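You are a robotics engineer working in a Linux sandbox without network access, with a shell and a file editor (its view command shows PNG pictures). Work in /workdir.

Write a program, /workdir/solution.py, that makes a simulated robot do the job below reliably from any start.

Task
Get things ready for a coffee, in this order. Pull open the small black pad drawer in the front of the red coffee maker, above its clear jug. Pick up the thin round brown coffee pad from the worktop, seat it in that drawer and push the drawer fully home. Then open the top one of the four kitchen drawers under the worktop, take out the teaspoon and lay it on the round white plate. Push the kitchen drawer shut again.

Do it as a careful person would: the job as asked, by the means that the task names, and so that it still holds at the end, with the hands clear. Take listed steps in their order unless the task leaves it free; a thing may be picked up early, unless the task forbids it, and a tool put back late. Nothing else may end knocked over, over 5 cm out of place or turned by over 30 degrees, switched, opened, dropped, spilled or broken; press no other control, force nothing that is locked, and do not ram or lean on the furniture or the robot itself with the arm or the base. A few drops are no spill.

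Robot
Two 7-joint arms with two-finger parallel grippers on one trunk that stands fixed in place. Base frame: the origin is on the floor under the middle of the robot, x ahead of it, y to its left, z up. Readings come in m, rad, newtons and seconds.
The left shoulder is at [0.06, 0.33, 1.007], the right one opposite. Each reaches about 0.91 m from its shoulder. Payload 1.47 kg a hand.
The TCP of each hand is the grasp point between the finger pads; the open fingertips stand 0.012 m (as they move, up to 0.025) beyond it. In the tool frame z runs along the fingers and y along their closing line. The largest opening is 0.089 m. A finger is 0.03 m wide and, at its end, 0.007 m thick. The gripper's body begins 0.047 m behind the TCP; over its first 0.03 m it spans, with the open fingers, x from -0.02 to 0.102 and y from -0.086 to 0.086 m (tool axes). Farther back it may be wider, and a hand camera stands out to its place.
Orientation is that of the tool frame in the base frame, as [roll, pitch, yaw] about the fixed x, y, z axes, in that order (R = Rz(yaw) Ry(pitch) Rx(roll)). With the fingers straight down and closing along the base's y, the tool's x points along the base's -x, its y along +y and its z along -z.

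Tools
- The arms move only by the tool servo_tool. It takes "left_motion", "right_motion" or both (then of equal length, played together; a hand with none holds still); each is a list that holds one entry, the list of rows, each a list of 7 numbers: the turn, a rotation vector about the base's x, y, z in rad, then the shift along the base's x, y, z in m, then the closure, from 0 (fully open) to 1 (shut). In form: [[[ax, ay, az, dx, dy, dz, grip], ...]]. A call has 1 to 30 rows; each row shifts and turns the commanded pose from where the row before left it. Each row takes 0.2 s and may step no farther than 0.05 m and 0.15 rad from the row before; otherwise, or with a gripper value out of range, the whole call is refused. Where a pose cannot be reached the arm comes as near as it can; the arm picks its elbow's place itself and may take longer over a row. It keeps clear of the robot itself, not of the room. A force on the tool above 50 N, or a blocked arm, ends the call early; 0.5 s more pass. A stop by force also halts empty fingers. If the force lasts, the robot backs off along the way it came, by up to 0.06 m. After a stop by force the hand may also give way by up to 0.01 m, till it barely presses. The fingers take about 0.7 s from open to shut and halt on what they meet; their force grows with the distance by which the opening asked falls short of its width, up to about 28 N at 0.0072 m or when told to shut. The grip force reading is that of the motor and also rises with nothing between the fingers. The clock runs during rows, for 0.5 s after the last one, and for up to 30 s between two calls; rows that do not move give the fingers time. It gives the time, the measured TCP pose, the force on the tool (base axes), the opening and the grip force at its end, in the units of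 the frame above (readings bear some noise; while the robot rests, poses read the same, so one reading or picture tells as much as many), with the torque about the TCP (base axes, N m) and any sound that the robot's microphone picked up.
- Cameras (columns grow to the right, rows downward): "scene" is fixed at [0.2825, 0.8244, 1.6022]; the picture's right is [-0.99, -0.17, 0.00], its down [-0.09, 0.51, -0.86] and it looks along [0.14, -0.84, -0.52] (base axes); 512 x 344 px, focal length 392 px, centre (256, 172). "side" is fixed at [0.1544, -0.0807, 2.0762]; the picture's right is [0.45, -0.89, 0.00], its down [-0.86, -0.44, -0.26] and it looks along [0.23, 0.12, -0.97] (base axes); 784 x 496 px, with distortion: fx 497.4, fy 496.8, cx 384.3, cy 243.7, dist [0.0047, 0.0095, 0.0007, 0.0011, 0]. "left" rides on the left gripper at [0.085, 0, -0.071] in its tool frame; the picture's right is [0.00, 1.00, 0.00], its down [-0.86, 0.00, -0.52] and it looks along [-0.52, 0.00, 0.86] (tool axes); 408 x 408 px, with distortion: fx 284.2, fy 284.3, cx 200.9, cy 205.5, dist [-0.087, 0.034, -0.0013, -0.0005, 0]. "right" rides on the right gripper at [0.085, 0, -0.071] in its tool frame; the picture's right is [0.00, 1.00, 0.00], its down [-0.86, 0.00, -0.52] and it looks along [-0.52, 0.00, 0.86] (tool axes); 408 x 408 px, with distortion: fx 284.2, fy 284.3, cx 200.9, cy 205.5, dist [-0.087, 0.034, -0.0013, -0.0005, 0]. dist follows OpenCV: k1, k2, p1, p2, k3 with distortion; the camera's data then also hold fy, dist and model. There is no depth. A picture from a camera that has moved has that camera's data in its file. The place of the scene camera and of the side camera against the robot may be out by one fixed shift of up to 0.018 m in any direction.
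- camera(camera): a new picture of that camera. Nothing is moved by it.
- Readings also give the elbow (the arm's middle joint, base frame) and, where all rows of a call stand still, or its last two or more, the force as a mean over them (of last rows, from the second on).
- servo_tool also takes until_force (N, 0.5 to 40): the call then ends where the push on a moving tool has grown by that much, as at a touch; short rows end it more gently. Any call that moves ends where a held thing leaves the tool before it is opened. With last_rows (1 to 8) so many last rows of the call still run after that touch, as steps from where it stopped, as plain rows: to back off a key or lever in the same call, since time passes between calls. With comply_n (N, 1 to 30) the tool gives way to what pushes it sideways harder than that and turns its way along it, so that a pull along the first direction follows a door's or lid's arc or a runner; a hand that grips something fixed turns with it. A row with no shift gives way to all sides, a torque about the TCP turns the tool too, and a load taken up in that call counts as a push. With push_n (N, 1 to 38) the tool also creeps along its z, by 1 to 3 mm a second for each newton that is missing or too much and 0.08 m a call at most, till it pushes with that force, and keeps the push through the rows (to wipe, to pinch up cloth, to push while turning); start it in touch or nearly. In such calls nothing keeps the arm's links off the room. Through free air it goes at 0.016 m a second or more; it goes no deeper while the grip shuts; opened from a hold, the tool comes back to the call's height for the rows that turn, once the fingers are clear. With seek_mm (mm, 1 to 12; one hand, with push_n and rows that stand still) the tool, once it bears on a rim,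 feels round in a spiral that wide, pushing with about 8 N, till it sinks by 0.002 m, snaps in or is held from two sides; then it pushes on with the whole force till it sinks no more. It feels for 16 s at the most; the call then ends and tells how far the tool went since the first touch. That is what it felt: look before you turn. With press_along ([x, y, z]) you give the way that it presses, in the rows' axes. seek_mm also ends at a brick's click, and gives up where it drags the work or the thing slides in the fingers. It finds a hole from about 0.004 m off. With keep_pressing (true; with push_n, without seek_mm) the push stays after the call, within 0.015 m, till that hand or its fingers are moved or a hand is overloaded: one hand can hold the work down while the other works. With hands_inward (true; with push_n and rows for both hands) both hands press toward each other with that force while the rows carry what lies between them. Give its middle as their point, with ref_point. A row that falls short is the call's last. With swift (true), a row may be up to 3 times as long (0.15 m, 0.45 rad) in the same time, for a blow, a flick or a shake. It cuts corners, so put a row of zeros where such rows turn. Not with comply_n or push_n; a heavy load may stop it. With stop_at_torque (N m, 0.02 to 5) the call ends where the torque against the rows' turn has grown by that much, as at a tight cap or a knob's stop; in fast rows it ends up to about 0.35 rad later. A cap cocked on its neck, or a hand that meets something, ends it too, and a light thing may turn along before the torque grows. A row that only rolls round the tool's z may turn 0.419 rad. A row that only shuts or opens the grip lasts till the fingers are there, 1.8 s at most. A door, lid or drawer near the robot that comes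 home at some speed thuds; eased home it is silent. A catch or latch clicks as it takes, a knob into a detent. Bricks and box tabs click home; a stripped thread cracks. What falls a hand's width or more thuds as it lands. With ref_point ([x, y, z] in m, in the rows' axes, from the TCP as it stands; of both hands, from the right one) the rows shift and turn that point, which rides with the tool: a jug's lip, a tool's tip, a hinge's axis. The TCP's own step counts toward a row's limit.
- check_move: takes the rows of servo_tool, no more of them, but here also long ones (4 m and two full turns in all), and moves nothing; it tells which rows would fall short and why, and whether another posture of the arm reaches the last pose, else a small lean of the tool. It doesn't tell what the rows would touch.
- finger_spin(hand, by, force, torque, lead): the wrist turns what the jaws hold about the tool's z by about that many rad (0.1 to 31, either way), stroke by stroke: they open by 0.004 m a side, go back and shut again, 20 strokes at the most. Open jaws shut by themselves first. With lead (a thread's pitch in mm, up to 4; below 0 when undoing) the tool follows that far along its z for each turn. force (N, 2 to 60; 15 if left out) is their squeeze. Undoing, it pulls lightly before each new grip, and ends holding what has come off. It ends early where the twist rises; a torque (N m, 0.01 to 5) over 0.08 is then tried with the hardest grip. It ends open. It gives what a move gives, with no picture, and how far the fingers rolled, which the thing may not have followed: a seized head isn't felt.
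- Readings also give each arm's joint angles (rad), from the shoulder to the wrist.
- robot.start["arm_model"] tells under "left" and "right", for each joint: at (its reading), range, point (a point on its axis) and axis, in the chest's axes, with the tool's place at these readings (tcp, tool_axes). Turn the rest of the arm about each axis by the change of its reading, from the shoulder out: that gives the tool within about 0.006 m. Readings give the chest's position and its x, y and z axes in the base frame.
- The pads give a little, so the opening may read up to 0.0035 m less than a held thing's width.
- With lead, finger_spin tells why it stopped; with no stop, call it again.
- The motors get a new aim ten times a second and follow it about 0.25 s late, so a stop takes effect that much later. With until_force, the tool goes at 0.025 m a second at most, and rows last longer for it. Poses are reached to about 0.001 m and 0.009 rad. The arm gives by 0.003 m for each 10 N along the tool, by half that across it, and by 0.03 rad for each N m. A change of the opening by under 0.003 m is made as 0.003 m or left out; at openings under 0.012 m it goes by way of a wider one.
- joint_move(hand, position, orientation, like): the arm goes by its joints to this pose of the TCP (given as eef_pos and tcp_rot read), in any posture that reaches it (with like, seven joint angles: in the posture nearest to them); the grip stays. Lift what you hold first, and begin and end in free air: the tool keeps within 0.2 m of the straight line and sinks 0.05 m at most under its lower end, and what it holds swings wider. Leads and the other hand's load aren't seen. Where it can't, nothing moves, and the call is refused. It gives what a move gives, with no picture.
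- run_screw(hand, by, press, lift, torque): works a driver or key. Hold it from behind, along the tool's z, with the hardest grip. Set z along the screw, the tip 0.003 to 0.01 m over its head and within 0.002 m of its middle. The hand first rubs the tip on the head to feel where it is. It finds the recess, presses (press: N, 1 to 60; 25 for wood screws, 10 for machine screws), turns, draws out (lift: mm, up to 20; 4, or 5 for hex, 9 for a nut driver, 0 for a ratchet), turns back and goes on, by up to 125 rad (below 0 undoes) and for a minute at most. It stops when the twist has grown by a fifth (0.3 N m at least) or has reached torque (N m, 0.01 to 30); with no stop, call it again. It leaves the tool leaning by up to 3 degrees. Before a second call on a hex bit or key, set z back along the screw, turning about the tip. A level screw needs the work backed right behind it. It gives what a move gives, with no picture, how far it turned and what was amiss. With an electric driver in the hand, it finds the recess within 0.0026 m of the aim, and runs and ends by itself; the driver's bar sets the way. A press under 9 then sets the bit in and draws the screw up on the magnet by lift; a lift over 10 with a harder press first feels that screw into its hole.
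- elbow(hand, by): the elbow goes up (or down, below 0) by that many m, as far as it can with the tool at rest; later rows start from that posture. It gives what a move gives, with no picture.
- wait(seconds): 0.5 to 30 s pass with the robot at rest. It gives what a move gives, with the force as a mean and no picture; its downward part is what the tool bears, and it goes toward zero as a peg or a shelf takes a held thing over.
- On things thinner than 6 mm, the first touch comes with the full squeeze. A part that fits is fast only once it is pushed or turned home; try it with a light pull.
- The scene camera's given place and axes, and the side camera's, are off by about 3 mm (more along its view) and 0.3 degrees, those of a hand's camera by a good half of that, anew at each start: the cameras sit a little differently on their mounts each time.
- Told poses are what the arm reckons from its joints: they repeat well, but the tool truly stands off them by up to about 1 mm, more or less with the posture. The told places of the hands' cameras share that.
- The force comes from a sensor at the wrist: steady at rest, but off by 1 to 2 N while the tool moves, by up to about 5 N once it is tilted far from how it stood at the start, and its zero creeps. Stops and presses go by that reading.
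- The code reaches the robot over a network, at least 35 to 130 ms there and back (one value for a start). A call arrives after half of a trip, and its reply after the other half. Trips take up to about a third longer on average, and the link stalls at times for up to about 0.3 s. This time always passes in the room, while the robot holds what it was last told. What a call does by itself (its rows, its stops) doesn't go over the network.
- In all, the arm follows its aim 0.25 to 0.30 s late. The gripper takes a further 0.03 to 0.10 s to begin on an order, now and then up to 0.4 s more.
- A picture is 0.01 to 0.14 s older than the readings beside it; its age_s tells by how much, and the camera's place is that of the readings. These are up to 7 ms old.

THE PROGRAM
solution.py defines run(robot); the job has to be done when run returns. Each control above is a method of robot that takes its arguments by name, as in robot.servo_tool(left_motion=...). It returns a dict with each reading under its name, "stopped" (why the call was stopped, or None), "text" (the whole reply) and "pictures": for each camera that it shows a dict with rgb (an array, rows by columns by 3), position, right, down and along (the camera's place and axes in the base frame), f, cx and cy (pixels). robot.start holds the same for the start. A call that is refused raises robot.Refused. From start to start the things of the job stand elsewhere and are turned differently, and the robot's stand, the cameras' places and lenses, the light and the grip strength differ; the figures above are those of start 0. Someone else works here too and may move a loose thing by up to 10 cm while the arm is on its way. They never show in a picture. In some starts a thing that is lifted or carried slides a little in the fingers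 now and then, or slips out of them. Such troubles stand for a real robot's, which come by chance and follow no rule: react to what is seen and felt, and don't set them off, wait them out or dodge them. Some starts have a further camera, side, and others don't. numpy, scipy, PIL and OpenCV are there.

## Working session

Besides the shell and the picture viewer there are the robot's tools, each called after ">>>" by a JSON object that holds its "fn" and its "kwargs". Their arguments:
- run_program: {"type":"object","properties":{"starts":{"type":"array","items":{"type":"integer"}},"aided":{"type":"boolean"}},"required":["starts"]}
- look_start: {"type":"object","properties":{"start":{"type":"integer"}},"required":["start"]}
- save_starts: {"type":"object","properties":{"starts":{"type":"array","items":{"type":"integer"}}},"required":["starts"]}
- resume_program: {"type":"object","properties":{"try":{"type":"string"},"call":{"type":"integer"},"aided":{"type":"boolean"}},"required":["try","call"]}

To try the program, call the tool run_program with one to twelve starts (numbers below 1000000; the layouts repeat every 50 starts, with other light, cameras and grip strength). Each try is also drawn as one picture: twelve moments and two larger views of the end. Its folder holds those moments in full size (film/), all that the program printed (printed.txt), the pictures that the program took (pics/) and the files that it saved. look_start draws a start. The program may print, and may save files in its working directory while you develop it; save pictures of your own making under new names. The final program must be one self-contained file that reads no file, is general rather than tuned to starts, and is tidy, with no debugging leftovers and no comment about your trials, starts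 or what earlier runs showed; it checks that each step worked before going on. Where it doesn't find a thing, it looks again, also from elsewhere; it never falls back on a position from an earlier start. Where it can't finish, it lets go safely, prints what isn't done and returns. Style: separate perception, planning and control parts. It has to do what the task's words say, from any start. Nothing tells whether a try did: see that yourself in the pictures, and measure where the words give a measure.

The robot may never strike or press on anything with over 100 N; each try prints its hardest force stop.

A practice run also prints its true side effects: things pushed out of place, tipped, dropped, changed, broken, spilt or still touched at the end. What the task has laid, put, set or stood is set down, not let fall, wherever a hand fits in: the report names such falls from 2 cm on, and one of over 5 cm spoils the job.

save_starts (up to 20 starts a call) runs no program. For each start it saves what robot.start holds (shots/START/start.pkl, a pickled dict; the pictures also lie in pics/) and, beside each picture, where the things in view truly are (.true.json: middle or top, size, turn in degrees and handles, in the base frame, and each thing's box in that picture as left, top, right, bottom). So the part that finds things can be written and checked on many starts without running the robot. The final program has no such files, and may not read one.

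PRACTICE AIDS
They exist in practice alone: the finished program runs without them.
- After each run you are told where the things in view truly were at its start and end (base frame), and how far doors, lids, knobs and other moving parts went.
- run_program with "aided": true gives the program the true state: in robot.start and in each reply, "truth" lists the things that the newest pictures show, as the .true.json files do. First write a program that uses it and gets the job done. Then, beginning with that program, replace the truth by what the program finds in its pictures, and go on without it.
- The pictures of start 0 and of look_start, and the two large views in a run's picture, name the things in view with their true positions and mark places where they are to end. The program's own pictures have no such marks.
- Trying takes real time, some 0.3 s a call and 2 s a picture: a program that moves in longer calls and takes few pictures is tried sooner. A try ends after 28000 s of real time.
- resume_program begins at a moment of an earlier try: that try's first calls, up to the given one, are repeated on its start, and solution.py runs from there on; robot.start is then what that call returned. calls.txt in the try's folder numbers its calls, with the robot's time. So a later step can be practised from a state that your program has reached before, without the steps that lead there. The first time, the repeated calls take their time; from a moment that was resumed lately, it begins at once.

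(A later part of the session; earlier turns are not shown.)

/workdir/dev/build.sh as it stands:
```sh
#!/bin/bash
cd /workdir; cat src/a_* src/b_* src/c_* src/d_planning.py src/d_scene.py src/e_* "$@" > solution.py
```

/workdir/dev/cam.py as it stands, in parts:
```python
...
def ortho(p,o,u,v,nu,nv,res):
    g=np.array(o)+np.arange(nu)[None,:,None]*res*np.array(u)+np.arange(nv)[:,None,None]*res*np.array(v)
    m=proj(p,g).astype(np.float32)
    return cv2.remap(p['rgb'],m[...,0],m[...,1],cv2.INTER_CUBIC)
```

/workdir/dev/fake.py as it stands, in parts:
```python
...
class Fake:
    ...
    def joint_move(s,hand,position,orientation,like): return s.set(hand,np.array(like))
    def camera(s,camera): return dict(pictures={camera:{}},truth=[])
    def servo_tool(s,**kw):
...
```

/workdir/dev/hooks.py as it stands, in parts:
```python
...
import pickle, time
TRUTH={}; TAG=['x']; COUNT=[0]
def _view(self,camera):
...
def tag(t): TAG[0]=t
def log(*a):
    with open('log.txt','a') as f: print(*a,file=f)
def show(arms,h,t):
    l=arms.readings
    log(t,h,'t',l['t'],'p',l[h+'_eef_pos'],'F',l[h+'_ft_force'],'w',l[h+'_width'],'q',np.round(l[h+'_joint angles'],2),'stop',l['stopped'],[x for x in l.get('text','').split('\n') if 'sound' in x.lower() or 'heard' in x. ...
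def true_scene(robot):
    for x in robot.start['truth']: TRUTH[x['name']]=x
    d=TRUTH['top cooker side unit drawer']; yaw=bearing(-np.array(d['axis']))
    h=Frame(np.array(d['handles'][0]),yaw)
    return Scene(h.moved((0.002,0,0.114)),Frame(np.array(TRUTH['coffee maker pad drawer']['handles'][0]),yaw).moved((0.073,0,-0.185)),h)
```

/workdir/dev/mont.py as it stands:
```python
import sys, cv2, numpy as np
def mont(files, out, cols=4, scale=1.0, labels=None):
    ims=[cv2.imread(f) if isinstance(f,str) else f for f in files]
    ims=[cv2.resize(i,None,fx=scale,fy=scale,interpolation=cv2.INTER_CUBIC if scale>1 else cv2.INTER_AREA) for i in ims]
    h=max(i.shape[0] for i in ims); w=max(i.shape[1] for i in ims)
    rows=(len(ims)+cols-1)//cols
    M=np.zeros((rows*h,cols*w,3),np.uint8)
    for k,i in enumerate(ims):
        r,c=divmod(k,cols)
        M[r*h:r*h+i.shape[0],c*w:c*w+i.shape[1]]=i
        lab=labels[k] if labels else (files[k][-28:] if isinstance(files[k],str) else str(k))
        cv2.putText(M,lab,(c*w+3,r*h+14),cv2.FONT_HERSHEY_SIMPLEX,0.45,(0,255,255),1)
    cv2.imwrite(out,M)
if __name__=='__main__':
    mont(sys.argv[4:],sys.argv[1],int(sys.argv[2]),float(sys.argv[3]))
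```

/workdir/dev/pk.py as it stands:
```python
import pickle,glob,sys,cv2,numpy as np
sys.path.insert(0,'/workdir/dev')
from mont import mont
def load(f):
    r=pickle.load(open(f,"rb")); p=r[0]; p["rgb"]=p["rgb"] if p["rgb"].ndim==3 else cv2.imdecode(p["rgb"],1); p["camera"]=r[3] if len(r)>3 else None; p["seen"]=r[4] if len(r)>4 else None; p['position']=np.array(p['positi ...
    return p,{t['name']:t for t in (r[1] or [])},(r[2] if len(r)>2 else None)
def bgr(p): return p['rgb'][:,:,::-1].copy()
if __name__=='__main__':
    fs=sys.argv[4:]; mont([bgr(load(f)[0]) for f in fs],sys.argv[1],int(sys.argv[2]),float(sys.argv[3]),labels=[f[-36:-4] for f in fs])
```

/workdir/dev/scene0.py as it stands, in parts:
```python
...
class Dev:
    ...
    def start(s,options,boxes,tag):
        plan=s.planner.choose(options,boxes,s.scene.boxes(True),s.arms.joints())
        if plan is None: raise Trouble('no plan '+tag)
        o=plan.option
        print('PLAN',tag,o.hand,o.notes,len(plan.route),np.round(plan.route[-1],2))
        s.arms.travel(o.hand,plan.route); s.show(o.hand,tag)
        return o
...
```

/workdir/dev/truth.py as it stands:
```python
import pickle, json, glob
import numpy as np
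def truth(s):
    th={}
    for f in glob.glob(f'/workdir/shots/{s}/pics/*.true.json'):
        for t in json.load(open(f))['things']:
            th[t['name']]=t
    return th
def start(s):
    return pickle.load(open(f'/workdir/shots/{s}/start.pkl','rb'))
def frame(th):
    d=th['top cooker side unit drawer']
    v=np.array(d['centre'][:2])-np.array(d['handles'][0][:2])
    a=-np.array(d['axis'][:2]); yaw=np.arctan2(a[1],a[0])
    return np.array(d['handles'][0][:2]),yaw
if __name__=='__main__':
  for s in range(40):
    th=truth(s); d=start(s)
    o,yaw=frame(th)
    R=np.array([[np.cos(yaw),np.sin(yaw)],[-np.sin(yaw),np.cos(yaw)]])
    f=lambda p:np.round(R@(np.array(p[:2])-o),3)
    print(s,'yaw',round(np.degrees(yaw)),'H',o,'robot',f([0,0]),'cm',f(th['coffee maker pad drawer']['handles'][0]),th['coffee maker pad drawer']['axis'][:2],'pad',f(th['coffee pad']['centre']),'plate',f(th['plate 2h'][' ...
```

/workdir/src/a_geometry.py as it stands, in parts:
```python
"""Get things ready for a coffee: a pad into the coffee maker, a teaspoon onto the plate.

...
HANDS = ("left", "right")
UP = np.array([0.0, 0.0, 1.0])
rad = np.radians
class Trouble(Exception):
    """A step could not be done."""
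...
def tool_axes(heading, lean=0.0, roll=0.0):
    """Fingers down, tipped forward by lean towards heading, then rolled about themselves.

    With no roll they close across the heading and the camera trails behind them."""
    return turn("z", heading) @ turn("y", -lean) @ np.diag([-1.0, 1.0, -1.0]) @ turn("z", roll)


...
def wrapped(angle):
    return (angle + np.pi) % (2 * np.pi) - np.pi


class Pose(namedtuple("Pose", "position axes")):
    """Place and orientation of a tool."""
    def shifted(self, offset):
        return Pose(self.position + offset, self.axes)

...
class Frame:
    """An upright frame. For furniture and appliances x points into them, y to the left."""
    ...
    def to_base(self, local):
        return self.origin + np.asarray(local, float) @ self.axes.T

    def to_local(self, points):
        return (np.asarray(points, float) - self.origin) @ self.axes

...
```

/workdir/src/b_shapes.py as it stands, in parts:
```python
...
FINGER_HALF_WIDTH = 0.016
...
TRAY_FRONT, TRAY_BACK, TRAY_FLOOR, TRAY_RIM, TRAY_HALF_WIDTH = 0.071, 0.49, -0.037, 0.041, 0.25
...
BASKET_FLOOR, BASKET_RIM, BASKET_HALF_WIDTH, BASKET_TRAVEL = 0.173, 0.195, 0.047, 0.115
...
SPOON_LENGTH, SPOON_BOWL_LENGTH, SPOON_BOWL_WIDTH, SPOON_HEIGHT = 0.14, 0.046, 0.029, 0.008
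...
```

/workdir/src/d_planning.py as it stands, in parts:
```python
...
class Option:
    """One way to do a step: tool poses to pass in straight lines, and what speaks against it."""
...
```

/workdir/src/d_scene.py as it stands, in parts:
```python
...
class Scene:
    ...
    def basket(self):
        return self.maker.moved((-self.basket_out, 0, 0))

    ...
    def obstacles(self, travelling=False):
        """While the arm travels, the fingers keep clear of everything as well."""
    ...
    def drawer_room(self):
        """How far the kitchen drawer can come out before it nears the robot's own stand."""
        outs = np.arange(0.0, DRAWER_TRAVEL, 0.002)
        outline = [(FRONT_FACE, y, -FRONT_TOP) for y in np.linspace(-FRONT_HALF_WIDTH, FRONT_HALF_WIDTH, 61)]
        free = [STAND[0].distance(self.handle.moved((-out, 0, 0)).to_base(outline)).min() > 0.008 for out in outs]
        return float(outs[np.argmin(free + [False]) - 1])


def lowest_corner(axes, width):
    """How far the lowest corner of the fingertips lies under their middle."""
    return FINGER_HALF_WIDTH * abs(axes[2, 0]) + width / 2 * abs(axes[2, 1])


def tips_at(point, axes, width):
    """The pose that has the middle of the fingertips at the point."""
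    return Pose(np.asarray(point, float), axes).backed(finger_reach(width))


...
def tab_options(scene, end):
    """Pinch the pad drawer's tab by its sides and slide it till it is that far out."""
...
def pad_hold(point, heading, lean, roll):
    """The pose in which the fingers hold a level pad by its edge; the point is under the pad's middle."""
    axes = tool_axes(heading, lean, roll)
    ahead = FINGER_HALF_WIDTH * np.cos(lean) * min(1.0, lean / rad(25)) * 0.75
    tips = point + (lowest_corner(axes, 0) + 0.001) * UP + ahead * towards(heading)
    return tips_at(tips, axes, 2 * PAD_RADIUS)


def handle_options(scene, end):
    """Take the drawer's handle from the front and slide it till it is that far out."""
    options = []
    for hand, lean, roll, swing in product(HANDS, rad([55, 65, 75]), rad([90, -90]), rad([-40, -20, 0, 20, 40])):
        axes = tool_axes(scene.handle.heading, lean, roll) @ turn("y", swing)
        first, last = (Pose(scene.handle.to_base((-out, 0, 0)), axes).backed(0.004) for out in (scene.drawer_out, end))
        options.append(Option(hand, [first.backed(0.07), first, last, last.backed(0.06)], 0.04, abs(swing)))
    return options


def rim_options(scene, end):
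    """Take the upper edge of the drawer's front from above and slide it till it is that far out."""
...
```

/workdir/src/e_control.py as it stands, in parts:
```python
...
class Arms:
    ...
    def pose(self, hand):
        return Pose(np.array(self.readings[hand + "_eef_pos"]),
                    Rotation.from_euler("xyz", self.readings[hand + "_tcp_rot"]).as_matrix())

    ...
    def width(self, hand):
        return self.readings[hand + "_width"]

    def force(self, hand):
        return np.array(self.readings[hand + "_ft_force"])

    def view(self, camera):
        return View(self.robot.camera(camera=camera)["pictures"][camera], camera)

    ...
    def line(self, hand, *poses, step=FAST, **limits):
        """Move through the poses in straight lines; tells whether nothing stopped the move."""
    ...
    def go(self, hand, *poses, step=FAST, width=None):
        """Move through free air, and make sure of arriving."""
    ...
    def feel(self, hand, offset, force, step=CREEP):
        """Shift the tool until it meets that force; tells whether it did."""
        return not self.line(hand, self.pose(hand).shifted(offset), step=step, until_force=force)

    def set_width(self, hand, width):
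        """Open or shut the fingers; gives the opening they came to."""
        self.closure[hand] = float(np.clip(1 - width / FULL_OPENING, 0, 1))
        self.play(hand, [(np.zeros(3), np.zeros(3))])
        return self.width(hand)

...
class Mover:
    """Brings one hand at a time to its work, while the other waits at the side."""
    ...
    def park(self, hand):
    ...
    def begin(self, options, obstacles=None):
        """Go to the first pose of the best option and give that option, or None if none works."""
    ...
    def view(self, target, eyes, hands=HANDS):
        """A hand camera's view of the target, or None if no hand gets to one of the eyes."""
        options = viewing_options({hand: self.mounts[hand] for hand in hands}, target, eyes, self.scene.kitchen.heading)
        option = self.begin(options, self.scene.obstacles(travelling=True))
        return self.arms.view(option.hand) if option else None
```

```bash
cd /workdir/runs/007_start5; sed -e "s/'name': //; s/'size': \[[^]]*\], //; s/'box': \[[^]]*\]//; s/q \[[^]]*\]//; s/'shut_open[^]]*\]//; s/'moves': 'slides', //" log.txt | cut -c1-230; python3 /workdir/dev/pk.py /workdir/view/m.png 5 0.75 0[2-9]*.pkl 1*.pkl
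```

```text
tab left t 11.8 p [0.576, -0.1003, 1.135] F [0.2, -0.1, -0.4] w 0.0621  stop None []
grip left t 16.2 p [0.6374, -0.0997, 1.1006] F [0.8, 0.2, -0.3] w 0.0399  stop None []
pull left t 17.9 p [0.6328, -0.0996, 1.101] F [0.7, 2.6, 0.0] w 0.0399  stop None []
pull left t 19.5 p [0.6063, -0.0999, 1.1008] F [2.3, 3.0, -0.3] w 0.0399  stop None []
pull left t 22.0 p [0.5564, -0.1003, 1.101] F [2.0, 1.7, -0.1] w 0.0399  stop None []
pull left t 24.0 p [0.5234, -0.1004, 1.1011] F [1.7, 2.9, 1.9] w 0.0399  stop None []
{'coffee maker pad drawer', 'centre': [0.6, -0.101, 1.09], 'handles': [[0.538, -0.101, 1.095]], 'axis': [-1.0, 0.0, 0.0], 'now': 0.1134, } {'name': 'coffee basket', 'top': [0.611, -0.101, 1.083], 'yaw': -90.0}
touch left t 49.4 p [0.4963, 0.0173, 0.9255] F [0.2, 0.3, 0.5] w 0.0801  stop stopped in row 11 (left hand): the force on the tool changed by as much as was asked; the commanded pose now lies on the row's line, as far along as the
aim [0.496      0.017      0.92984075]
grip left t 52.0 p [0.4959, 0.0166, 0.93] F [0.4, 0.1, 0.0] w 0.0648  stop None []
lift left t 54.0 p [0.4955, 0.0178, 1.0099] F [0.3, 0.1, -0.3] w 0.0648  stop None []
0 {'coffee pad', 'centre': [0.496, 0.018, 0.996], 'yaw': 178.0, 'tilt': 0, 'foot_top_z': [0.99, 1.001]}
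down left t 57.1 p [0.4965, 0.0165, 0.9301] F [0.5, 0.1, 0.4] w 0.0648  stop stopped in row 5 (left hand): the force on the tool changed by as much as was asked; the commanded pose now lies on the row's line, as far along as the t
{'coffee pad', 'centre': [0.496, 0.016, 0.915], 'yaw': 177.0, 'tilt': 0, 'foot_top_z': [0.91, 0.921]}
touch left t 65.7 p [0.4982, 0.0156, 0.9289] F [0.1, 0.4, 0.9] w 0.0795  stop stopped in row 11 (left hand): the force on the tool changed by as much as was asked; the commanded pose now lies on the row's line, as far along as the
aim [0.49807832 0.016      0.93333988]
grip left t 68.7 p [0.4975, 0.0162, 0.9331] F [0.4, 0.1, 0.1] w 0.0651  stop None []
lift left t 70.5 p [0.4982, 0.016, 1.0136] F [0.4, 0.1, 0.0] w 0.0651  stop None []
15 {'coffee pad', 'centre': [0.497, 0.016, 0.996], 'yaw': 176.0, 'tilt': 1, 'foot_top_z': [0.991, 1.002]}
down left t 73.7 p [0.4987, 0.0156, 0.9332] F [0.4, 0.1, 0.7] w 0.0651  stop stopped in row 5 (left hand): the force on the tool changed by as much as was asked; the commanded pose now lies on the row's line, as far along as the t
{'coffee pad', 'centre': [0.497, 0.015, 0.915], 'yaw': 176.0, 'tilt': 0, 'foot_top_z': [0.91, 0.921]}
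touch left t 88.6 p [0.4926, 0.0148, 0.9314] F [0.3, 0.0, 0.9] w 0.0801  stop stopped in row 11 (left hand): the force on the tool changed by as much as was asked; the commanded pose now lies on the row's line, as far along as the
aim [0.49216286 0.015      0.93563613]
grip left t 91.4 p [0.4918, 0.0152, 0.9358] F [0.4, 0.1, -0.1] w 0.0657  stop None []
lift left t 93.3 p [0.4928, 0.015, 1.0152] F [0.4, 0.0, -0.3] w 0.0657  stop None []
45 {'coffee pad', 'centre': [0.498, 0.015, 0.995], 'yaw': 176.0, 'tilt': 0, 'foot_top_z': [0.99, 1.001]}
down left t 96.5 p [0.4925, 0.0149, 0.9355] F [0.3, 0.0, 0.4] w 0.0657  stop stopped in row 6 (left hand): the force on the tool changed by as much as was asked; the commanded pose now lies on the row's line, as far along as the t
{'coffee pad', 'centre': [0.498, 0.015, 0.915], 'yaw': 176.0, 'tilt': 0, 'foot_top_z': [0.91, 0.921]}
touch right t 118.2 p [0.5006, 0.0158, 0.9301] F [0.1, 0.7, 0.8] w 0.0801  stop stopped in row 11 (right hand): the force on the tool changed by as much as was asked; the commanded pose now lies on the row's line, as far along as 
aim [0.50091325 0.015      0.93483741]
grip right t 120.9 p [0.5012, 0.0141, 0.9348] F [0.0, 0.3, 0.0] w 0.0657  stop None []
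lift right t 122.7 p [0.5013, 0.0145, 1.0151] F [0.0, 0.5, -0.3] w 0.0657  stop None []
25 {'coffee pad', 'centre': [0.498, 0.014, 0.996], 'yaw': 176.0, 'tilt': 2, 'foot_top_z': [0.99, 1.003]}
{'coffee pad', 'centre': [0.612, -0.1, 1.138], 'yaw': 176.0, 'tilt': 2, 'foot_top_z': [1.131, 1.144]}
seat right t 133.4 p [0.6153, -0.0998, 1.1088] F [-0.4, 0.3, 0.5] w 0.0657  stop stopped in row 27 (right hand): the force on the tool changed by as much as was asked; the commanded pose now lies on the row's line, as far along as
aim [ 0.61491325 -0.1         1.10783741]
{'coffee pad', 'centre': [0.612, -0.1, 1.09], 'yaw': 176.0, 'tilt': 2, 'foot_top_z': [1.084, 1.097]}
open right t 134.7 p [0.6155, -0.1005, 1.1084] F [-0.9, -2.1, 0.3] w 0.0681  stop None []
{'coffee pad', 'centre': [0.611, -0.101, 1.09], 'yaw': 176.0, 'tilt': 0, 'foot_top_z': [1.084, 1.095]}
{'coffee pad', 'centre': [0.594, -0.114, 1.108], 'yaw': 161.0, 'tilt': 5, 'foot_top_z': [1.099, 1.117]} {'name': 'coffee basket', 'top': [0.579, -0.119, 1.103], 'size': [0.084, 0.084], 'yaw': -94.0}
tab right t 147.8 p [0.4632, -0.1002, 1.1362] F [-0.5, 0.6, 0.3] w 0.0621  stop None []
grip right t 153.0 p [0.5247, -0.1002, 1.1011] F [0.0, 1.6, -0.9] w 0.0417  stop None []
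push right t 153.9 p [0.5275, -0.1003, 1.1011] F [-2.7, -0.1, 0.1] w 0.0417  stop None []
push right t 156.2 p [0.5739, -0.0997, 1.0999] F [-1.8, 0.9, 0.1] w 0.0417  stop None []
push right t 158.6 p [0.6239, -0.1, 1.1008] F [-2.3, -0.5, -1.5] w 0.0417  stop None []
push right t 159.7 p [0.6309, -0.0995, 1.1005] F [-2.8, 0.1, -1.8] w 0.0417  stop None []
home right t 161.8 p [0.6431, -0.1002, 1.1007] F [-2.8, -0.1, -1.3] w 0.0417  stop None []
{'coffee maker pad drawer', 'centre': [0.719, -0.105, 1.09], 'handles': [[0.658, -0.098, 1.095]], 'axis': [-0.99, 0.1, 0.0], 'now': 0.0116, } {'name': 'coffee basket', 'top': [0.73, -0.106, 1.083], 'yaw': -96.0}
```

View /workdir/view/m.png

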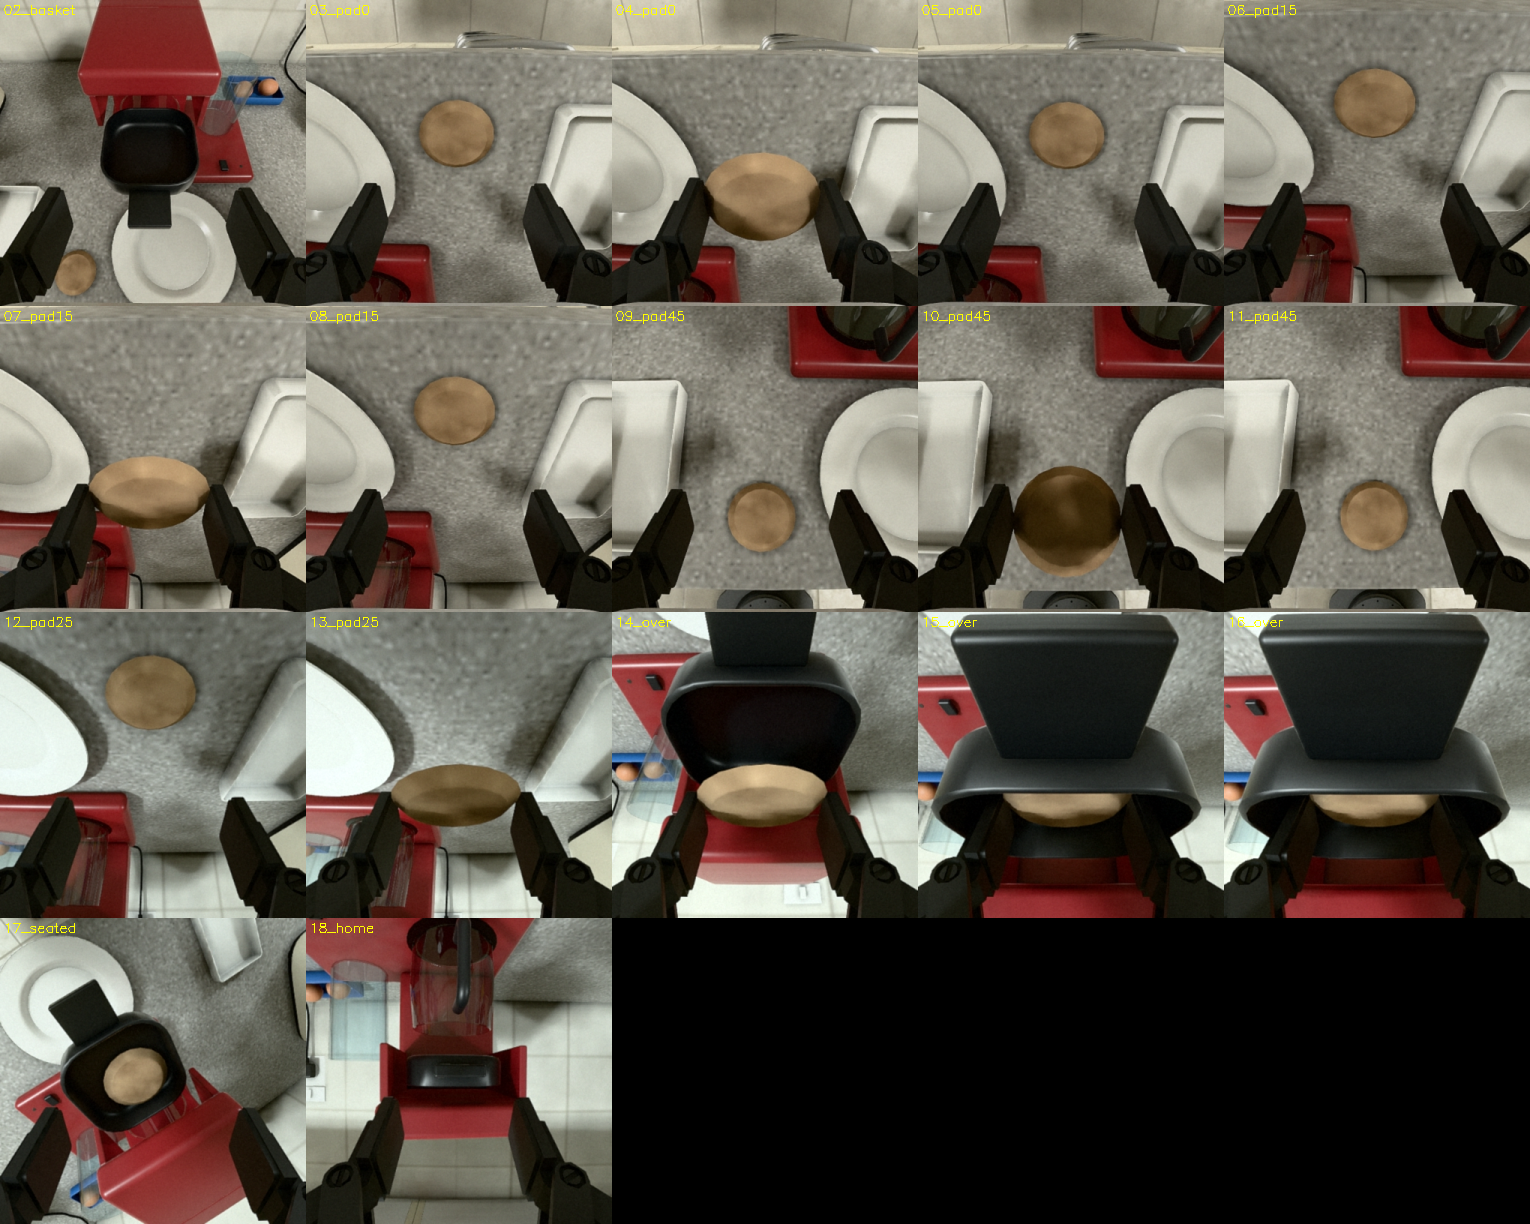

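```bash
cd /workdir; python3 - <<'EOF'
import sys; sys.path.insert(0,'/workdir/dev')
import pk,cam,numpy as np,cv2
from mont import mont
ims=[]
for f,z in (('runs/007_start5/02_basket.pkl',1.105),('runs/007_start5/14_over.pkl',1.105)):
    p,t,r=pk.load('/workdir/'+f); c=np.array(t['coffee basket']['top']); c[2]=z; print(c,p['position'])
    o=c+[0.07,0.07,0]
    im=cam.ortho(p,o,[0,-1,0],[-1,0,0],700,850,0.0002)[:,:,::-1].copy()
    im=(255*(im/255.)**0.5).astype(np.uint8)
    for k in range(0,850,50):
        cv2.line(im,(0,k),(700,k),(0,255,0) if k==350 else (90,90,0),1); cv2.line(im,(k,0),(k,850),(0,255,0) if k==350 else (90,90,0),1)
    ims.append(im)
mont(ims,'/workdir/view/m.png',2)
EOF
cat > dev/e6.py <<'EOF'
def run(robot):
    sc=true_scene(robot); M=Mover(robot,sc); A=M.arms
    M.park('left'); M.park('right')
    o=M.begin(tab_options(sc,0.113)); h=o.hand; show(A,h,'tab'); tag('tab'); A.view(h)
    A.line(h,o.poses[1],step=0.008); A.set_width(h,0); show(A,h,'grip')
    for x in (0.03,0.113):
        A.line(h,o.poses[1].shifted(-x*sc.maker.inward),step=0.006); show(A,h,'pull')
    A.set_width(h,0.062); A.go(h,o.poses[3]); sc.basket_out=0.113
    tag('basket'); b=sc.basket(); M.view(b.to_base((0,0,BASKET_FLOOR)),[b.to_base((-0.13,0,0.38)),b.to_base((-0.18,0,0.36))])
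    for lean,dh in ((15,0),(30,0),(15,45)):
      for w in (0.070,0.073,0.076,0.080):
        c=np.array(TRUTH['coffee basket']['top'])
        s=pad_hold(c,sc.maker.heading+rad(dh),rad(lean),0)
        if w==0.070:
            o=M.begin([Option(hand,[s.shifted(0.05*UP),s],0.07) for hand in HANDS])
            if not o: log('none',lean,dh); break
        h=o.hand; A.set_width(h,w); A.go(h,s.shifted(0.03*UP)); A.feel(h,-0.034*UP,2.5,step=0.001)
        p=A.pose(h); log(lean,dh,A.width(h),'above aim',np.round(p.position-s.position,4),A.force(h)); A.go(h,s.shifted(0.05*UP)); A.view(h); log('   ',TRUTH['coffee basket']['top'])
EOF
dev/build.sh dev/hooks.py dev/e6.py
```

```text
[ 0.611 -0.101  1.105] [ 0.4838 -0.1009  1.2923]
[ 0.611 -0.101  1.105] [ 0.5088 -0.1006  1.1846]
```

View /workdir/view/m.png

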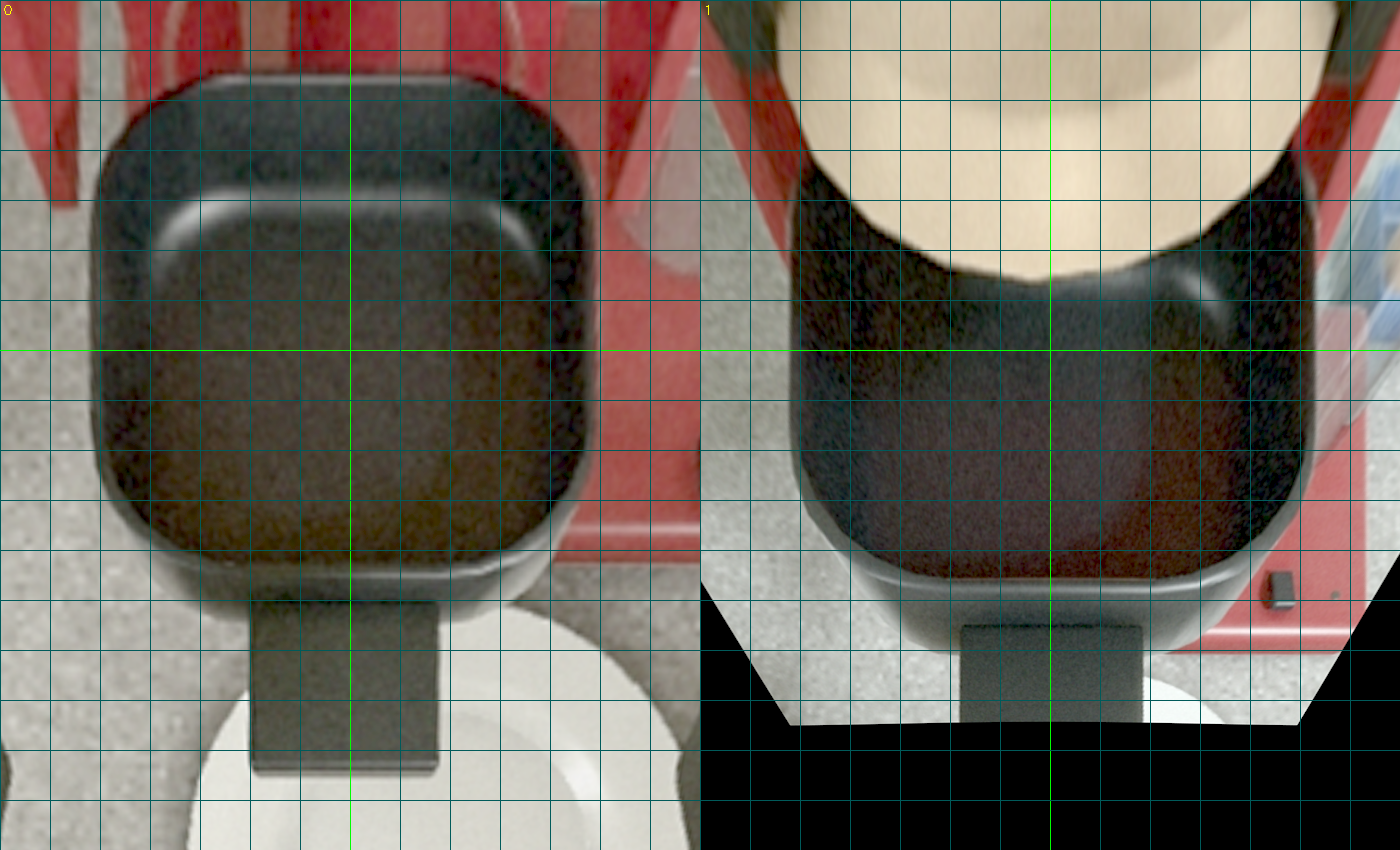

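>>> {"fn": "run_program", "kwargs": {"starts": [8], "aided": true}}

```text
start 8: the program ran to its end; ended at 144 s after 94 calls; force stops 0; side effects: coffee is still touched; picture: runs/008_start8/film.png
truly, at the start (base frame, m): coffee maker pad drawer middle [0.714, -0.05, 1.09], slid to -0.0 (shut 0.0, open 0.115); coffee pad middle [0.486, 0.077, 0.915], turned 127.0 degrees; coffee basket top [0.725, -0.05, 1.083], turned -90.0 degrees; top cooker side unit drawer middle [0.675, 0.143, 0.778], slid to 0.0 (shut 0.0, open 0.475); plate 2h top [0.507, -0.19, 0.915], turned 87.0 degrees; plate middle [0.507, -0.19, 0.921], turned 87.0 degrees; coffee pad dish middle [0.55, 0.2, 0.922], turned -90.0 degrees
truly, at the end (base frame, m): coffee maker pad drawer middle [0.603, -0.048, 1.09], slid to 0.1123 (shut 0.0, open 0.115); coffee pad middle [0.486, 0.077, 0.915], turned 127.0 degrees; coffee basket top [0.614, -0.048, 1.083], turned -90.0 degrees; top cooker side unit drawer middle [0.675, 0.143, 0.778], slid to 0.0 (shut 0.0, open 0.475); plate 2h top [0.507, -0.19, 0.915], turned 87.0 degrees; coffee jug middle [0.705, -0.049, 0.992], turned -90.0 degrees; coffee maker middle [0.756, -0.107, 1.035], turned -90.0 degrees; coffee maker switch middle [0.676, -0.189, 0.943], turned to -10.0 degrees (shut -10.0, open 10.0); coffee maker tank middle [0.785, -0.187, 1.01], turned -90.0 degrees; plate middle [0.507, -0.19, 0.921], turned 87.0 degrees; coffee pad dish middle [0.55, 0.2, 0.922], turned -90.0 degrees; coffee maker cord middle [0.981, 0.019, 0.95]; egg middle [0.894, -0.283, 0.934], turned 54.0 degrees; coffee maker plug middle [1.044, 0.04, 1.1], turned -90.0 degrees
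truly, parts that move: coffee maker pad drawer slides from 0 (shut) to 115 (open) mm: -0 at the start, -0 to 112.5 on the way, 112.3 at the end; top cooker side unit drawer slides from 0 (shut) to 475 (open) mm: 0 at the start, 0 to 0 on the way, 0 at the end; egg boiler switch turns from -10 (shut) to 10 (open) degrees: -10 at the start, -10 to -10 on the way, -10 at the end; coffee maker switch turns from -10 (shut) to 10 (open) degrees: -10 at the start, -10 to -10 on the way, -10 at the end; toaster browning dial turns from 0 (shut) to 250 (open) degrees: 100 at the start, 100 to 100 on the way, 100 at the end; coffee maker socket switch turns from -10 (shut) to 10 (open) degrees: 10 at the start, 10 to 10 on the way, 10 at the end; toaster lever slides from 0 (shut) to 76 (open) mm: -0 at the start, -0 to -0 on the way, -0 at the end
```

```bash
cd /workdir/runs/008_start8; sed -e "s/q \[[^]]*\]//" log.txt | cut -c1-150
```

```text
tab right t 12.0 p [0.5763, -0.0502, 1.1356] F [-0.4, -0.8, -0.1] w 0.0619  stop None []
grip right t 16.1 p [0.6365, -0.0503, 1.1007] F [-2.4, -4.0, 0.4] w 0.04  stop None []
pull right t 17.7 p [0.608, -0.0506, 1.1006] F [2.3, -1.9, 0.2] w 0.04  stop None []
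pull right t 21.3 p [0.524, -0.0502, 1.1004] F [2.3, -2.1, 0.3] w 0.04  stop None []
15 0 0.07 above aim [ 0.0005 -0.0003  0.0156] [-0.1 -0.1  0.9]
    [0.613, -0.049, 1.083]
15 0 0.0728 above aim [0.0001 0.0001 0.0148] [-0.1 -0.4  1. ]
    [0.613, -0.049, 1.083]
15 0 0.0759 above aim [-0.0002 -0.0002  0.0138] [-0.3 -0.4  0.7]
    [0.613, -0.049, 1.083]
15 0 0.0795 above aim [ 0.001  -0.0002  0.0134] [-0.3 -0.9  0.8]
    [0.613, -0.049, 1.083]
30 0 0.07 above aim [-0.0002 -0.0006  0.0135] [-0.3 -0.6  1.1]
    [0.613, -0.049, 1.083]
30 0 0.0728 above aim [ 0.0004 -0.0002  0.0125] [-0.4 -0.5  1. ]
    [0.613, -0.049, 1.083]
30 0 0.0759 above aim [ 0.0002 -0.0001  0.0121] [-0.4 -0.7  1. ]
    [0.613, -0.049, 1.083]
30 0 0.0795 above aim [-0.0002 -0.0005  0.0111] [-1.  -1.9 -0.2]
    [0.613, -0.049, 1.083]
15 45 0.0697 above aim [ 0.0002 -0.0007  0.0112] [-0.4 -0.3  0.2]
    [0.613, -0.049, 1.083]
15 45 0.0725 above aim [-0.0007 -0.0005  0.0132] [-1.8 -0.5 -0.1]
    [0.613, -0.049, 1.083]
15 45 0.0756 above aim [0.     0.0002 0.0159] [ 0.1 -0.4  0.2]
    [0.613, -0.049, 1.083]
15 45 0.0795 above aim [0.0004 0.0005 0.0166] [-0.7 -0.3 -0.2]
    [0.614, -0.048, 1.083]
```

```bash
cd /workdir; sed -i 's/^BASKET_FLOOR, BASKET_RIM, BASKET_HALF_WIDTH, BASKET_TRAVEL = .*/BASKET_FLOOR, BASKET_RIM, BASKET_HALF_WIDTH, BASKET_TRAVEL = 0.173, 0.2, 0.049, 0.115/' src/b_shapes.py
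python3 - <<'EOF'
s=open('/workdir/src/d_scene.py').read()
s=s.replace('''def handle_options(''','''PAD_OPENING = 0.082
PAD_RELEASE = 0.0145  # over the basket's floor: deeper down, the fingers have no room to open


def pad_seat(scene, lean, roll, swing):
    return pad_hold(scene.basket().to_base((0, 0, BASKET_FLOOR + PAD_RELEASE)), scene.maker.heading + swing, lean, roll)


def pad_options(scene, pad, crowding):
    """Take the pad by its edge and carry it into the basket, nearly level.

    crowding(heading) tells how much stands in the way of fingers that close across that heading."""
    options = []
    clear = scene.basket().to_local(pad)
    clear = scene.basket().to_base((min(clear[0], -0.02), clear[1], BASKET_RIM + 0.05)) - pad
    for hand, roll, lean, tip, swing in product(HANDS, rad([0, 180]), rad([25, 35, 45, 55]), rad([0, 12]),
                                                rad([-75, -50, -25, 0, 25, 50, 75])):
        hold, seat = pad_hold(pad, scene.kitchen.heading + swing, lean - tip, roll), pad_seat(scene, lean, roll, 0.0)
        poses = [hold.shifted(0.08 * UP), hold, hold.shifted(0.08 * UP), Pose(hold.position + clear, seat.axes),
                 seat.shifted(0.045 * UP), seat]
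        options.append(Option(hand, poses, PAD_OPENING, 2 * tip + lean + 0.5 * abs(swing) + crowding(scene.kitchen.heading + swing),
                              dict(hold=(scene.kitchen.heading + swing, lean - tip, roll), seat=(lean, roll, 0.0))))
    return options


SPOON_OPENING = 0.03


def spoon_hold(spoon, along, lean, side, roll, width=SPOON_OPENING):
    """The pose that holds the spoon so far from its middle, leaning along it and to its side."""
    axes = Rotation.from_rotvec(side * spoon.inward).as_matrix() @ tool_axes(spoon.heading, lean, roll)
    ahead = 0.6 * FINGER_HALF_WIDTH * np.cos(lean) * np.clip(lean / rad(25), -1, 1)
    return tips_at(spoon.to_base((along + ahead, 0, lowest_corner(axes, width) + 0.001)), axes, width)


def spoon_options(scene, spoon, plate):
    """Take the spoon by its handle, draw it clear of the worktop, and lay it across the plate."""
    options = []
    ends = scene.kitchen.to_local(spoon.to_base([(-SPOON_LENGTH / 2, 0, 0), (SPOON_LENGTH / 2, 0, 0)]))
    for hand, roll, lean, along in product(HANDS, rad([0, 180]), rad([-40, -20, 0, 20, 40]), (-0.02, -0.045)):
        hold = spoon_hold(spoon, along, lean, 0.0, roll)
        low = hold.shifted(0.02 * UP - max(0.0, ends[:, 0].max() + 0.025) * scene.kitchen.inward)
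        high = low.shifted((plate[2] + 0.06 - spoon.origin[2]) * UP)
        for swing in rad([-120, -80, -40, 0, 40, 80, 120]):
            laid = spoon_hold(Frame(plate, spoon.heading + swing), along, lean, 0.0, roll)
            options.append(Option(hand, [high, low, hold, low, high, laid.shifted(0.07 * UP), laid], SPOON_OPENING,
                                  abs(lean) + 0.3 * abs(swing) + 20 * abs(along + 0.02),
                                  dict(grip=(along, lean, 0.0, roll), swing=swing)))
    return options


def handle_options(''')
open('/workdir/src/d_scene.py','w').write(s)
EOF
cat > dev/e7.py <<'EOF'
def run(robot):
    sc=true_scene(robot); M=Mover(robot,sc); A=M.arms; K=sc.kitchen; top=K.origin[2]
    t0=time.process_time()
    def need(o,what):
        if o is None: raise Trouble('no plan: '+what)
        log('PLAN',what,o.hand,{k:np.round(v,2).tolist() for k,v in o.notes.items()},round(o.penalty,2),'cpu',round(time.process_time()-t0)); return o
    def view(name,frame,target,eyes,hands=HANDS):
        tag(name); v=M.view(frame.to_base(target),[frame.to_base(e) for e in eyes],hands)
        if v is None: log('NO VIEW',name)
        return v
    def fixed(name):
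        for c in ('scene','side'):
            if c in robot.start['pictures']: tag(name+c); A.view(c)
    M.park('left'); M.park('right'); fixed('parked')
    y0=K.to_local(np.zeros(3))[1]
    for y in (0.2,-0.2): view('survey',K,(0.08,y0+y,0),[(-0.22,y0+y,0.40),(-0.28,y0+y,0.33)])
    for y in (-0.08,0.08): view('maker',sc.maker,(-0.05,-0.02,0.13),[(-0.36,y,0.34),(-0.42,y,0.30)])
    o=need(M.begin(tab_options(sc,0.113)),'tab'); h=o.hand; tag('tab'); A.view(h)
    A.line(h,o.poses[1],step=0.008); A.set_width(h,0); show(A,h,'grip')
    for x in (0.03,0.113):
        A.line(h,o.poses[1].shifted(-x*sc.maker.inward),step=0.006); show(A,h,'pull')
    A.set_width(h,0.062); A.go(h,o.poses[3]); sc.basket_out=0.113
    look_basket=lambda n: view(n,sc.basket(),(0,0,BASKET_FLOOR),[(-0.13,0,0.38),(-0.19,0,0.36),(-0.25,0,0.34)])
    look_basket('basket')
    pad=lambda: np.r_[TRUTH['coffee pad']['centre'][:2],top]
    for attempt in range(3):
        view('padlook',Frame(pad(),K.heading),(0,0,0),[(-0.12,0,0.25),(-0.2,0,0.25)])
        c=pad(); o=need(M.begin(pad_options(sc,c,lambda h:0)),'pad'); h=o.hand; tag('padnear'); A.view(h)
        if np.linalg.norm(pad()-c)>0.004: log('PAD MOVED',pad()-c); continue
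        A.go(h,o.poses[1].shifted(0.004*UP),step=0.02); A.feel(h,-0.015*UP,4); show(A,h,'touch')
        A.go(h,A.pose(h).shifted(0.0048*UP),step=0.003); A.set_width(h,0); show(A,h,'grip'); A.go(h,o.poses[2],step=0.015); tag('padheld'); A.view(h); show(A,h,'lift')
        if A.width(h)<0.05: log('PAD MISSED'); continue
        ok=A.line(h,*o.poses[3:5],step=0.025); tag('padover'); A.view(h); show(A,h,'over'); log(TRUTH['coffee pad'])
        if A.width(h)<0.05 or not ok: log('PAD LOST'); continue
        A.go(h,o.poses[4]); A.feel(h,o.poses[5].position-A.pose(h).position,3,step=0.004); show(A,h,'seat')
        A.set_width(h,0.073); show(A,h,'open'); A.set_width(h,0.064); A.go(h,o.poses[4],step=0.01); break
    look_basket('seated'); log(TRUTH['coffee pad'],TRUTH['coffee basket'])
    o=need(M.begin(tab_options(sc,0.0)),'shut'); h=o.hand; tag('tabout'); A.view(h)
    A.line(h,o.poses[1],step=0.008); A.set_width(h,0); show(A,h,'grip')
    for x in (0.05,0.107):
        A.line(h,o.poses[1].shifted(x*sc.maker.inward),step=0.006); show(A,h,'push')
    A.feel(h,0.012*sc.maker.inward,4); show(A,h,'home')
    A.set_width(h,0.062); A.go(h,o.poses[3]); sc.basket_out=0; tag('home'); A.view(h); log(TRUTH['coffee maker pad drawer'])
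    view('shut',sc.maker,(-0.05,-0.02,0.13),[(-0.30,0.0,0.36),(-0.42,0,0.30)])
    plate=lambda: np.array(TRUTH['plate 2h']['top'])
    view('plate',Frame(plate(),K.heading),(0,0,0),[(-0.15,0,0.3),(-0.25,0,0.3)])
    view('handlehigh',sc.handle,(0,0,0),[(-0.12,0,0.28),(-0.16,0,0.28)])
    view('handlelow',sc.handle,(0,0,-0.02),[(-0.20,0,0.10),(-0.2,0,0.15)])
    o=need(M.begin(handle_options(sc,0.12)),'handle'); h=o.hand; tag('handlenear'); A.view(h)
    A.line(h,o.poses[1],step=0.012); A.set_width(h,0); show(A,h,'grip')
    A.line(h,o.poses[1].shifted(-0.02*K.inward),step=0.004); show(A,h,'pull'); A.line(h,o.poses[2],step=0.012); show(A,h,'pull')
    A.set_width(h,0.04); A.go(h,o.poses[3]); sc.drawer_out=0.12
    def slide(end):
        o=need(M.begin(rim_options(sc,end),[b for b in sc.obstacles()]),'rim'); h=o.hand; tag('rim'); A.view(h)
        A.go(h,o.poses[1].shifted(0.03*UP)); A.feel(h,-0.03*UP,10,0.005); A.set_width(h,0); show(A,h,'grip')
        A.line(h,A.pose(h).shifted(o.poses[2].position-o.poses[1].position),step=0.012); show(A,h,'slid')
        A.set_width(h,0.045); A.go(h,o.poses[3]); sc.drawer_out=end
    d=min(sc.drawer_room(),0.42); log('room',d); slide(d)
    for y in (-0.11,0.11):
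        view('drawer',sc.handle,(max(-0.13,0.06-d/2),y,TRAY_FLOOR),[(x,y,0.3) for x in (max(-0.27,0.06-d),max(-0.27,0.06-d)+0.05)])
    t=TRUTH.get('teaspoon')
    if t:
        loc=sc.handle.to_local(t['centre']); print('SPOON shut',np.round(loc[:2]+[TRUTH['top cooker side unit drawer']['now'],0],3),'yaw',round(np.degrees(wrapped(rad(t['yaw'])-K.heading))),'out',round(d,3),'x now',round(loc[0],3))
        for attempt in range(2):
            t=TRUTH['teaspoon']; spoon=Frame(np.r_[t['centre'][:2],sc.handle.origin[2]+TRAY_FLOOR],rad(t['yaw']))
            view('spoonlook',Frame(spoon.origin,K.heading),(0,0,0),[(x,0,0.25) for x in (-0.1,-0.15,-0.05)])
            o=M.begin(spoon_options(sc,spoon,plate()))
            if o is None: print('NO SPOON PLAN'); break
            need(o,'spoon'); h=o.hand; tag('spoonnear'); A.view(h)
            if np.linalg.norm(np.subtract(TRUTH['teaspoon']['centre'],t['centre']))>0.004: log('SPOON MOVED'); continue
            A.go(h,o.poses[1],o.poses[2].shifted(0.006*UP),step=0.02); A.feel(h,-0.015*UP,4); show(A,h,'touch'); log('aim',o.poses[2].position)
            A.go(h,A.pose(h).shifted(0.0008*UP)); A.set_width(h,0); show(A,h,'grip'); A.line(h,*o.poses[3:5],step=0.015); tag('spoonheld'); A.view(h); show(A,h,'lift')
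            A.line(h,o.poses[5],step=0.025); tag('spoonover'); A.view(h); show(A,h,'over'); log(TRUTH['teaspoon'])
            A.go(h,o.poses[6].shifted(0.025*UP)); A.feel(h,-0.035*UP,2.5); show(A,h,'laid'); log('aim',o.poses[6].position)
            A.set_width(h,0.03); A.go(h,o.poses[5]); tag('laidnear'); A.view(h)
            view('laid',Frame(plate(),K.heading),(0,0,0),[(-0.12,0,0.25),(-0.25,0,0.3)]); log(TRUTH['teaspoon'],TRUTH['plate 2h']); break
    else: print('SPOON unseen, out',d)
    slide(0.12)
    o=need(M.begin(handle_options(sc,0.0)),'handle'); h=o.hand; tag('handleout'); A.view(h)
    A.line(h,o.poses[1],step=0.012); A.set_width(h,0); show(A,h,'grip')
    A.line(h,o.poses[2].shifted(-0.02*K.inward),step=0.012); show(A,h,'push'); A.feel(h,0.035*K.inward,25,0.003); show(A,h,'home'); log('aim',o.poses[2].position)
    A.set_width(h,0.04); A.go(h,o.poses[3]); sc.drawer_out=0
    view('drawershut',sc.handle,(0,0,0),[(-0.12,0,0.28),(-0.16,0,0.28)])
    M.park('left'); M.park('right'); fixed('end'); log('cpu',time.process_time()-t0)
EOF
sed -i "s/TRUTH={}; TAG/TRUTH=dict(); TAG/" dev/hooks.py
python3 - <<'EOF'
s=open('/workdir/dev/hooks.py').read()
s=s.replace("    for x in robot.start['truth']: TRUTH","    TRUTH.clear()\n    for x in robot.start['truth']: TRUTH")
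open('/workdir/dev/hooks.py','w').write(s)
EOF
dev/build.sh dev/hooks.py dev/e7.py; cd /tmp/w; rm -f log.txt; python3 /workdir/dev/fake.py 0 23 35 3; grep -E "PLAN|NO|room" log.txt | grep -v "PLAN pad" | cut -c1-150;  grep -E "PLAN pad" log.txt | uniq -w 60
```

```text
=== start 0
TROUBLE no plan: rim
TIME 18.0
=== start 23
TROUBLE no plan: shut
TIME 6.4
=== start 35
PLAN tab left {} 0.0 cpu 1
PLAN shut right {} 0.26 cpu 15
PLAN handle right {} 0.0 cpu 17
room 0.35000000000000003
PLAN tab right {} 0.0 cpu 0
PLAN tab right {} 0.26 cpu 1
PLAN pad right {'hold': [0.0, 0.44, 0.0], 'seat': [0.44, 0.0, 0.0]} 0.44 cpu 6
PLAN pad left {'hold': [-0.87, 0.75, 3.14], 'seat': [0.96, 3.14, 0.0]} 1.82 cpu 3
PLAN pad right {'hold': [-1.22, 0.44, 3.14], 'seat': [0.44, 3.14, 0.0]} 0.65 cpu 4Traceback (most recent call last):
  File "/workdir/dev/fake.py", line 29, in <module>
    try: ns['run'](Fake(n,ns))
         ~~~~~~~~~^^^^^^^^^^^^
  File "<string>", line 741, in run
KeyError: 'coffee basket'
```

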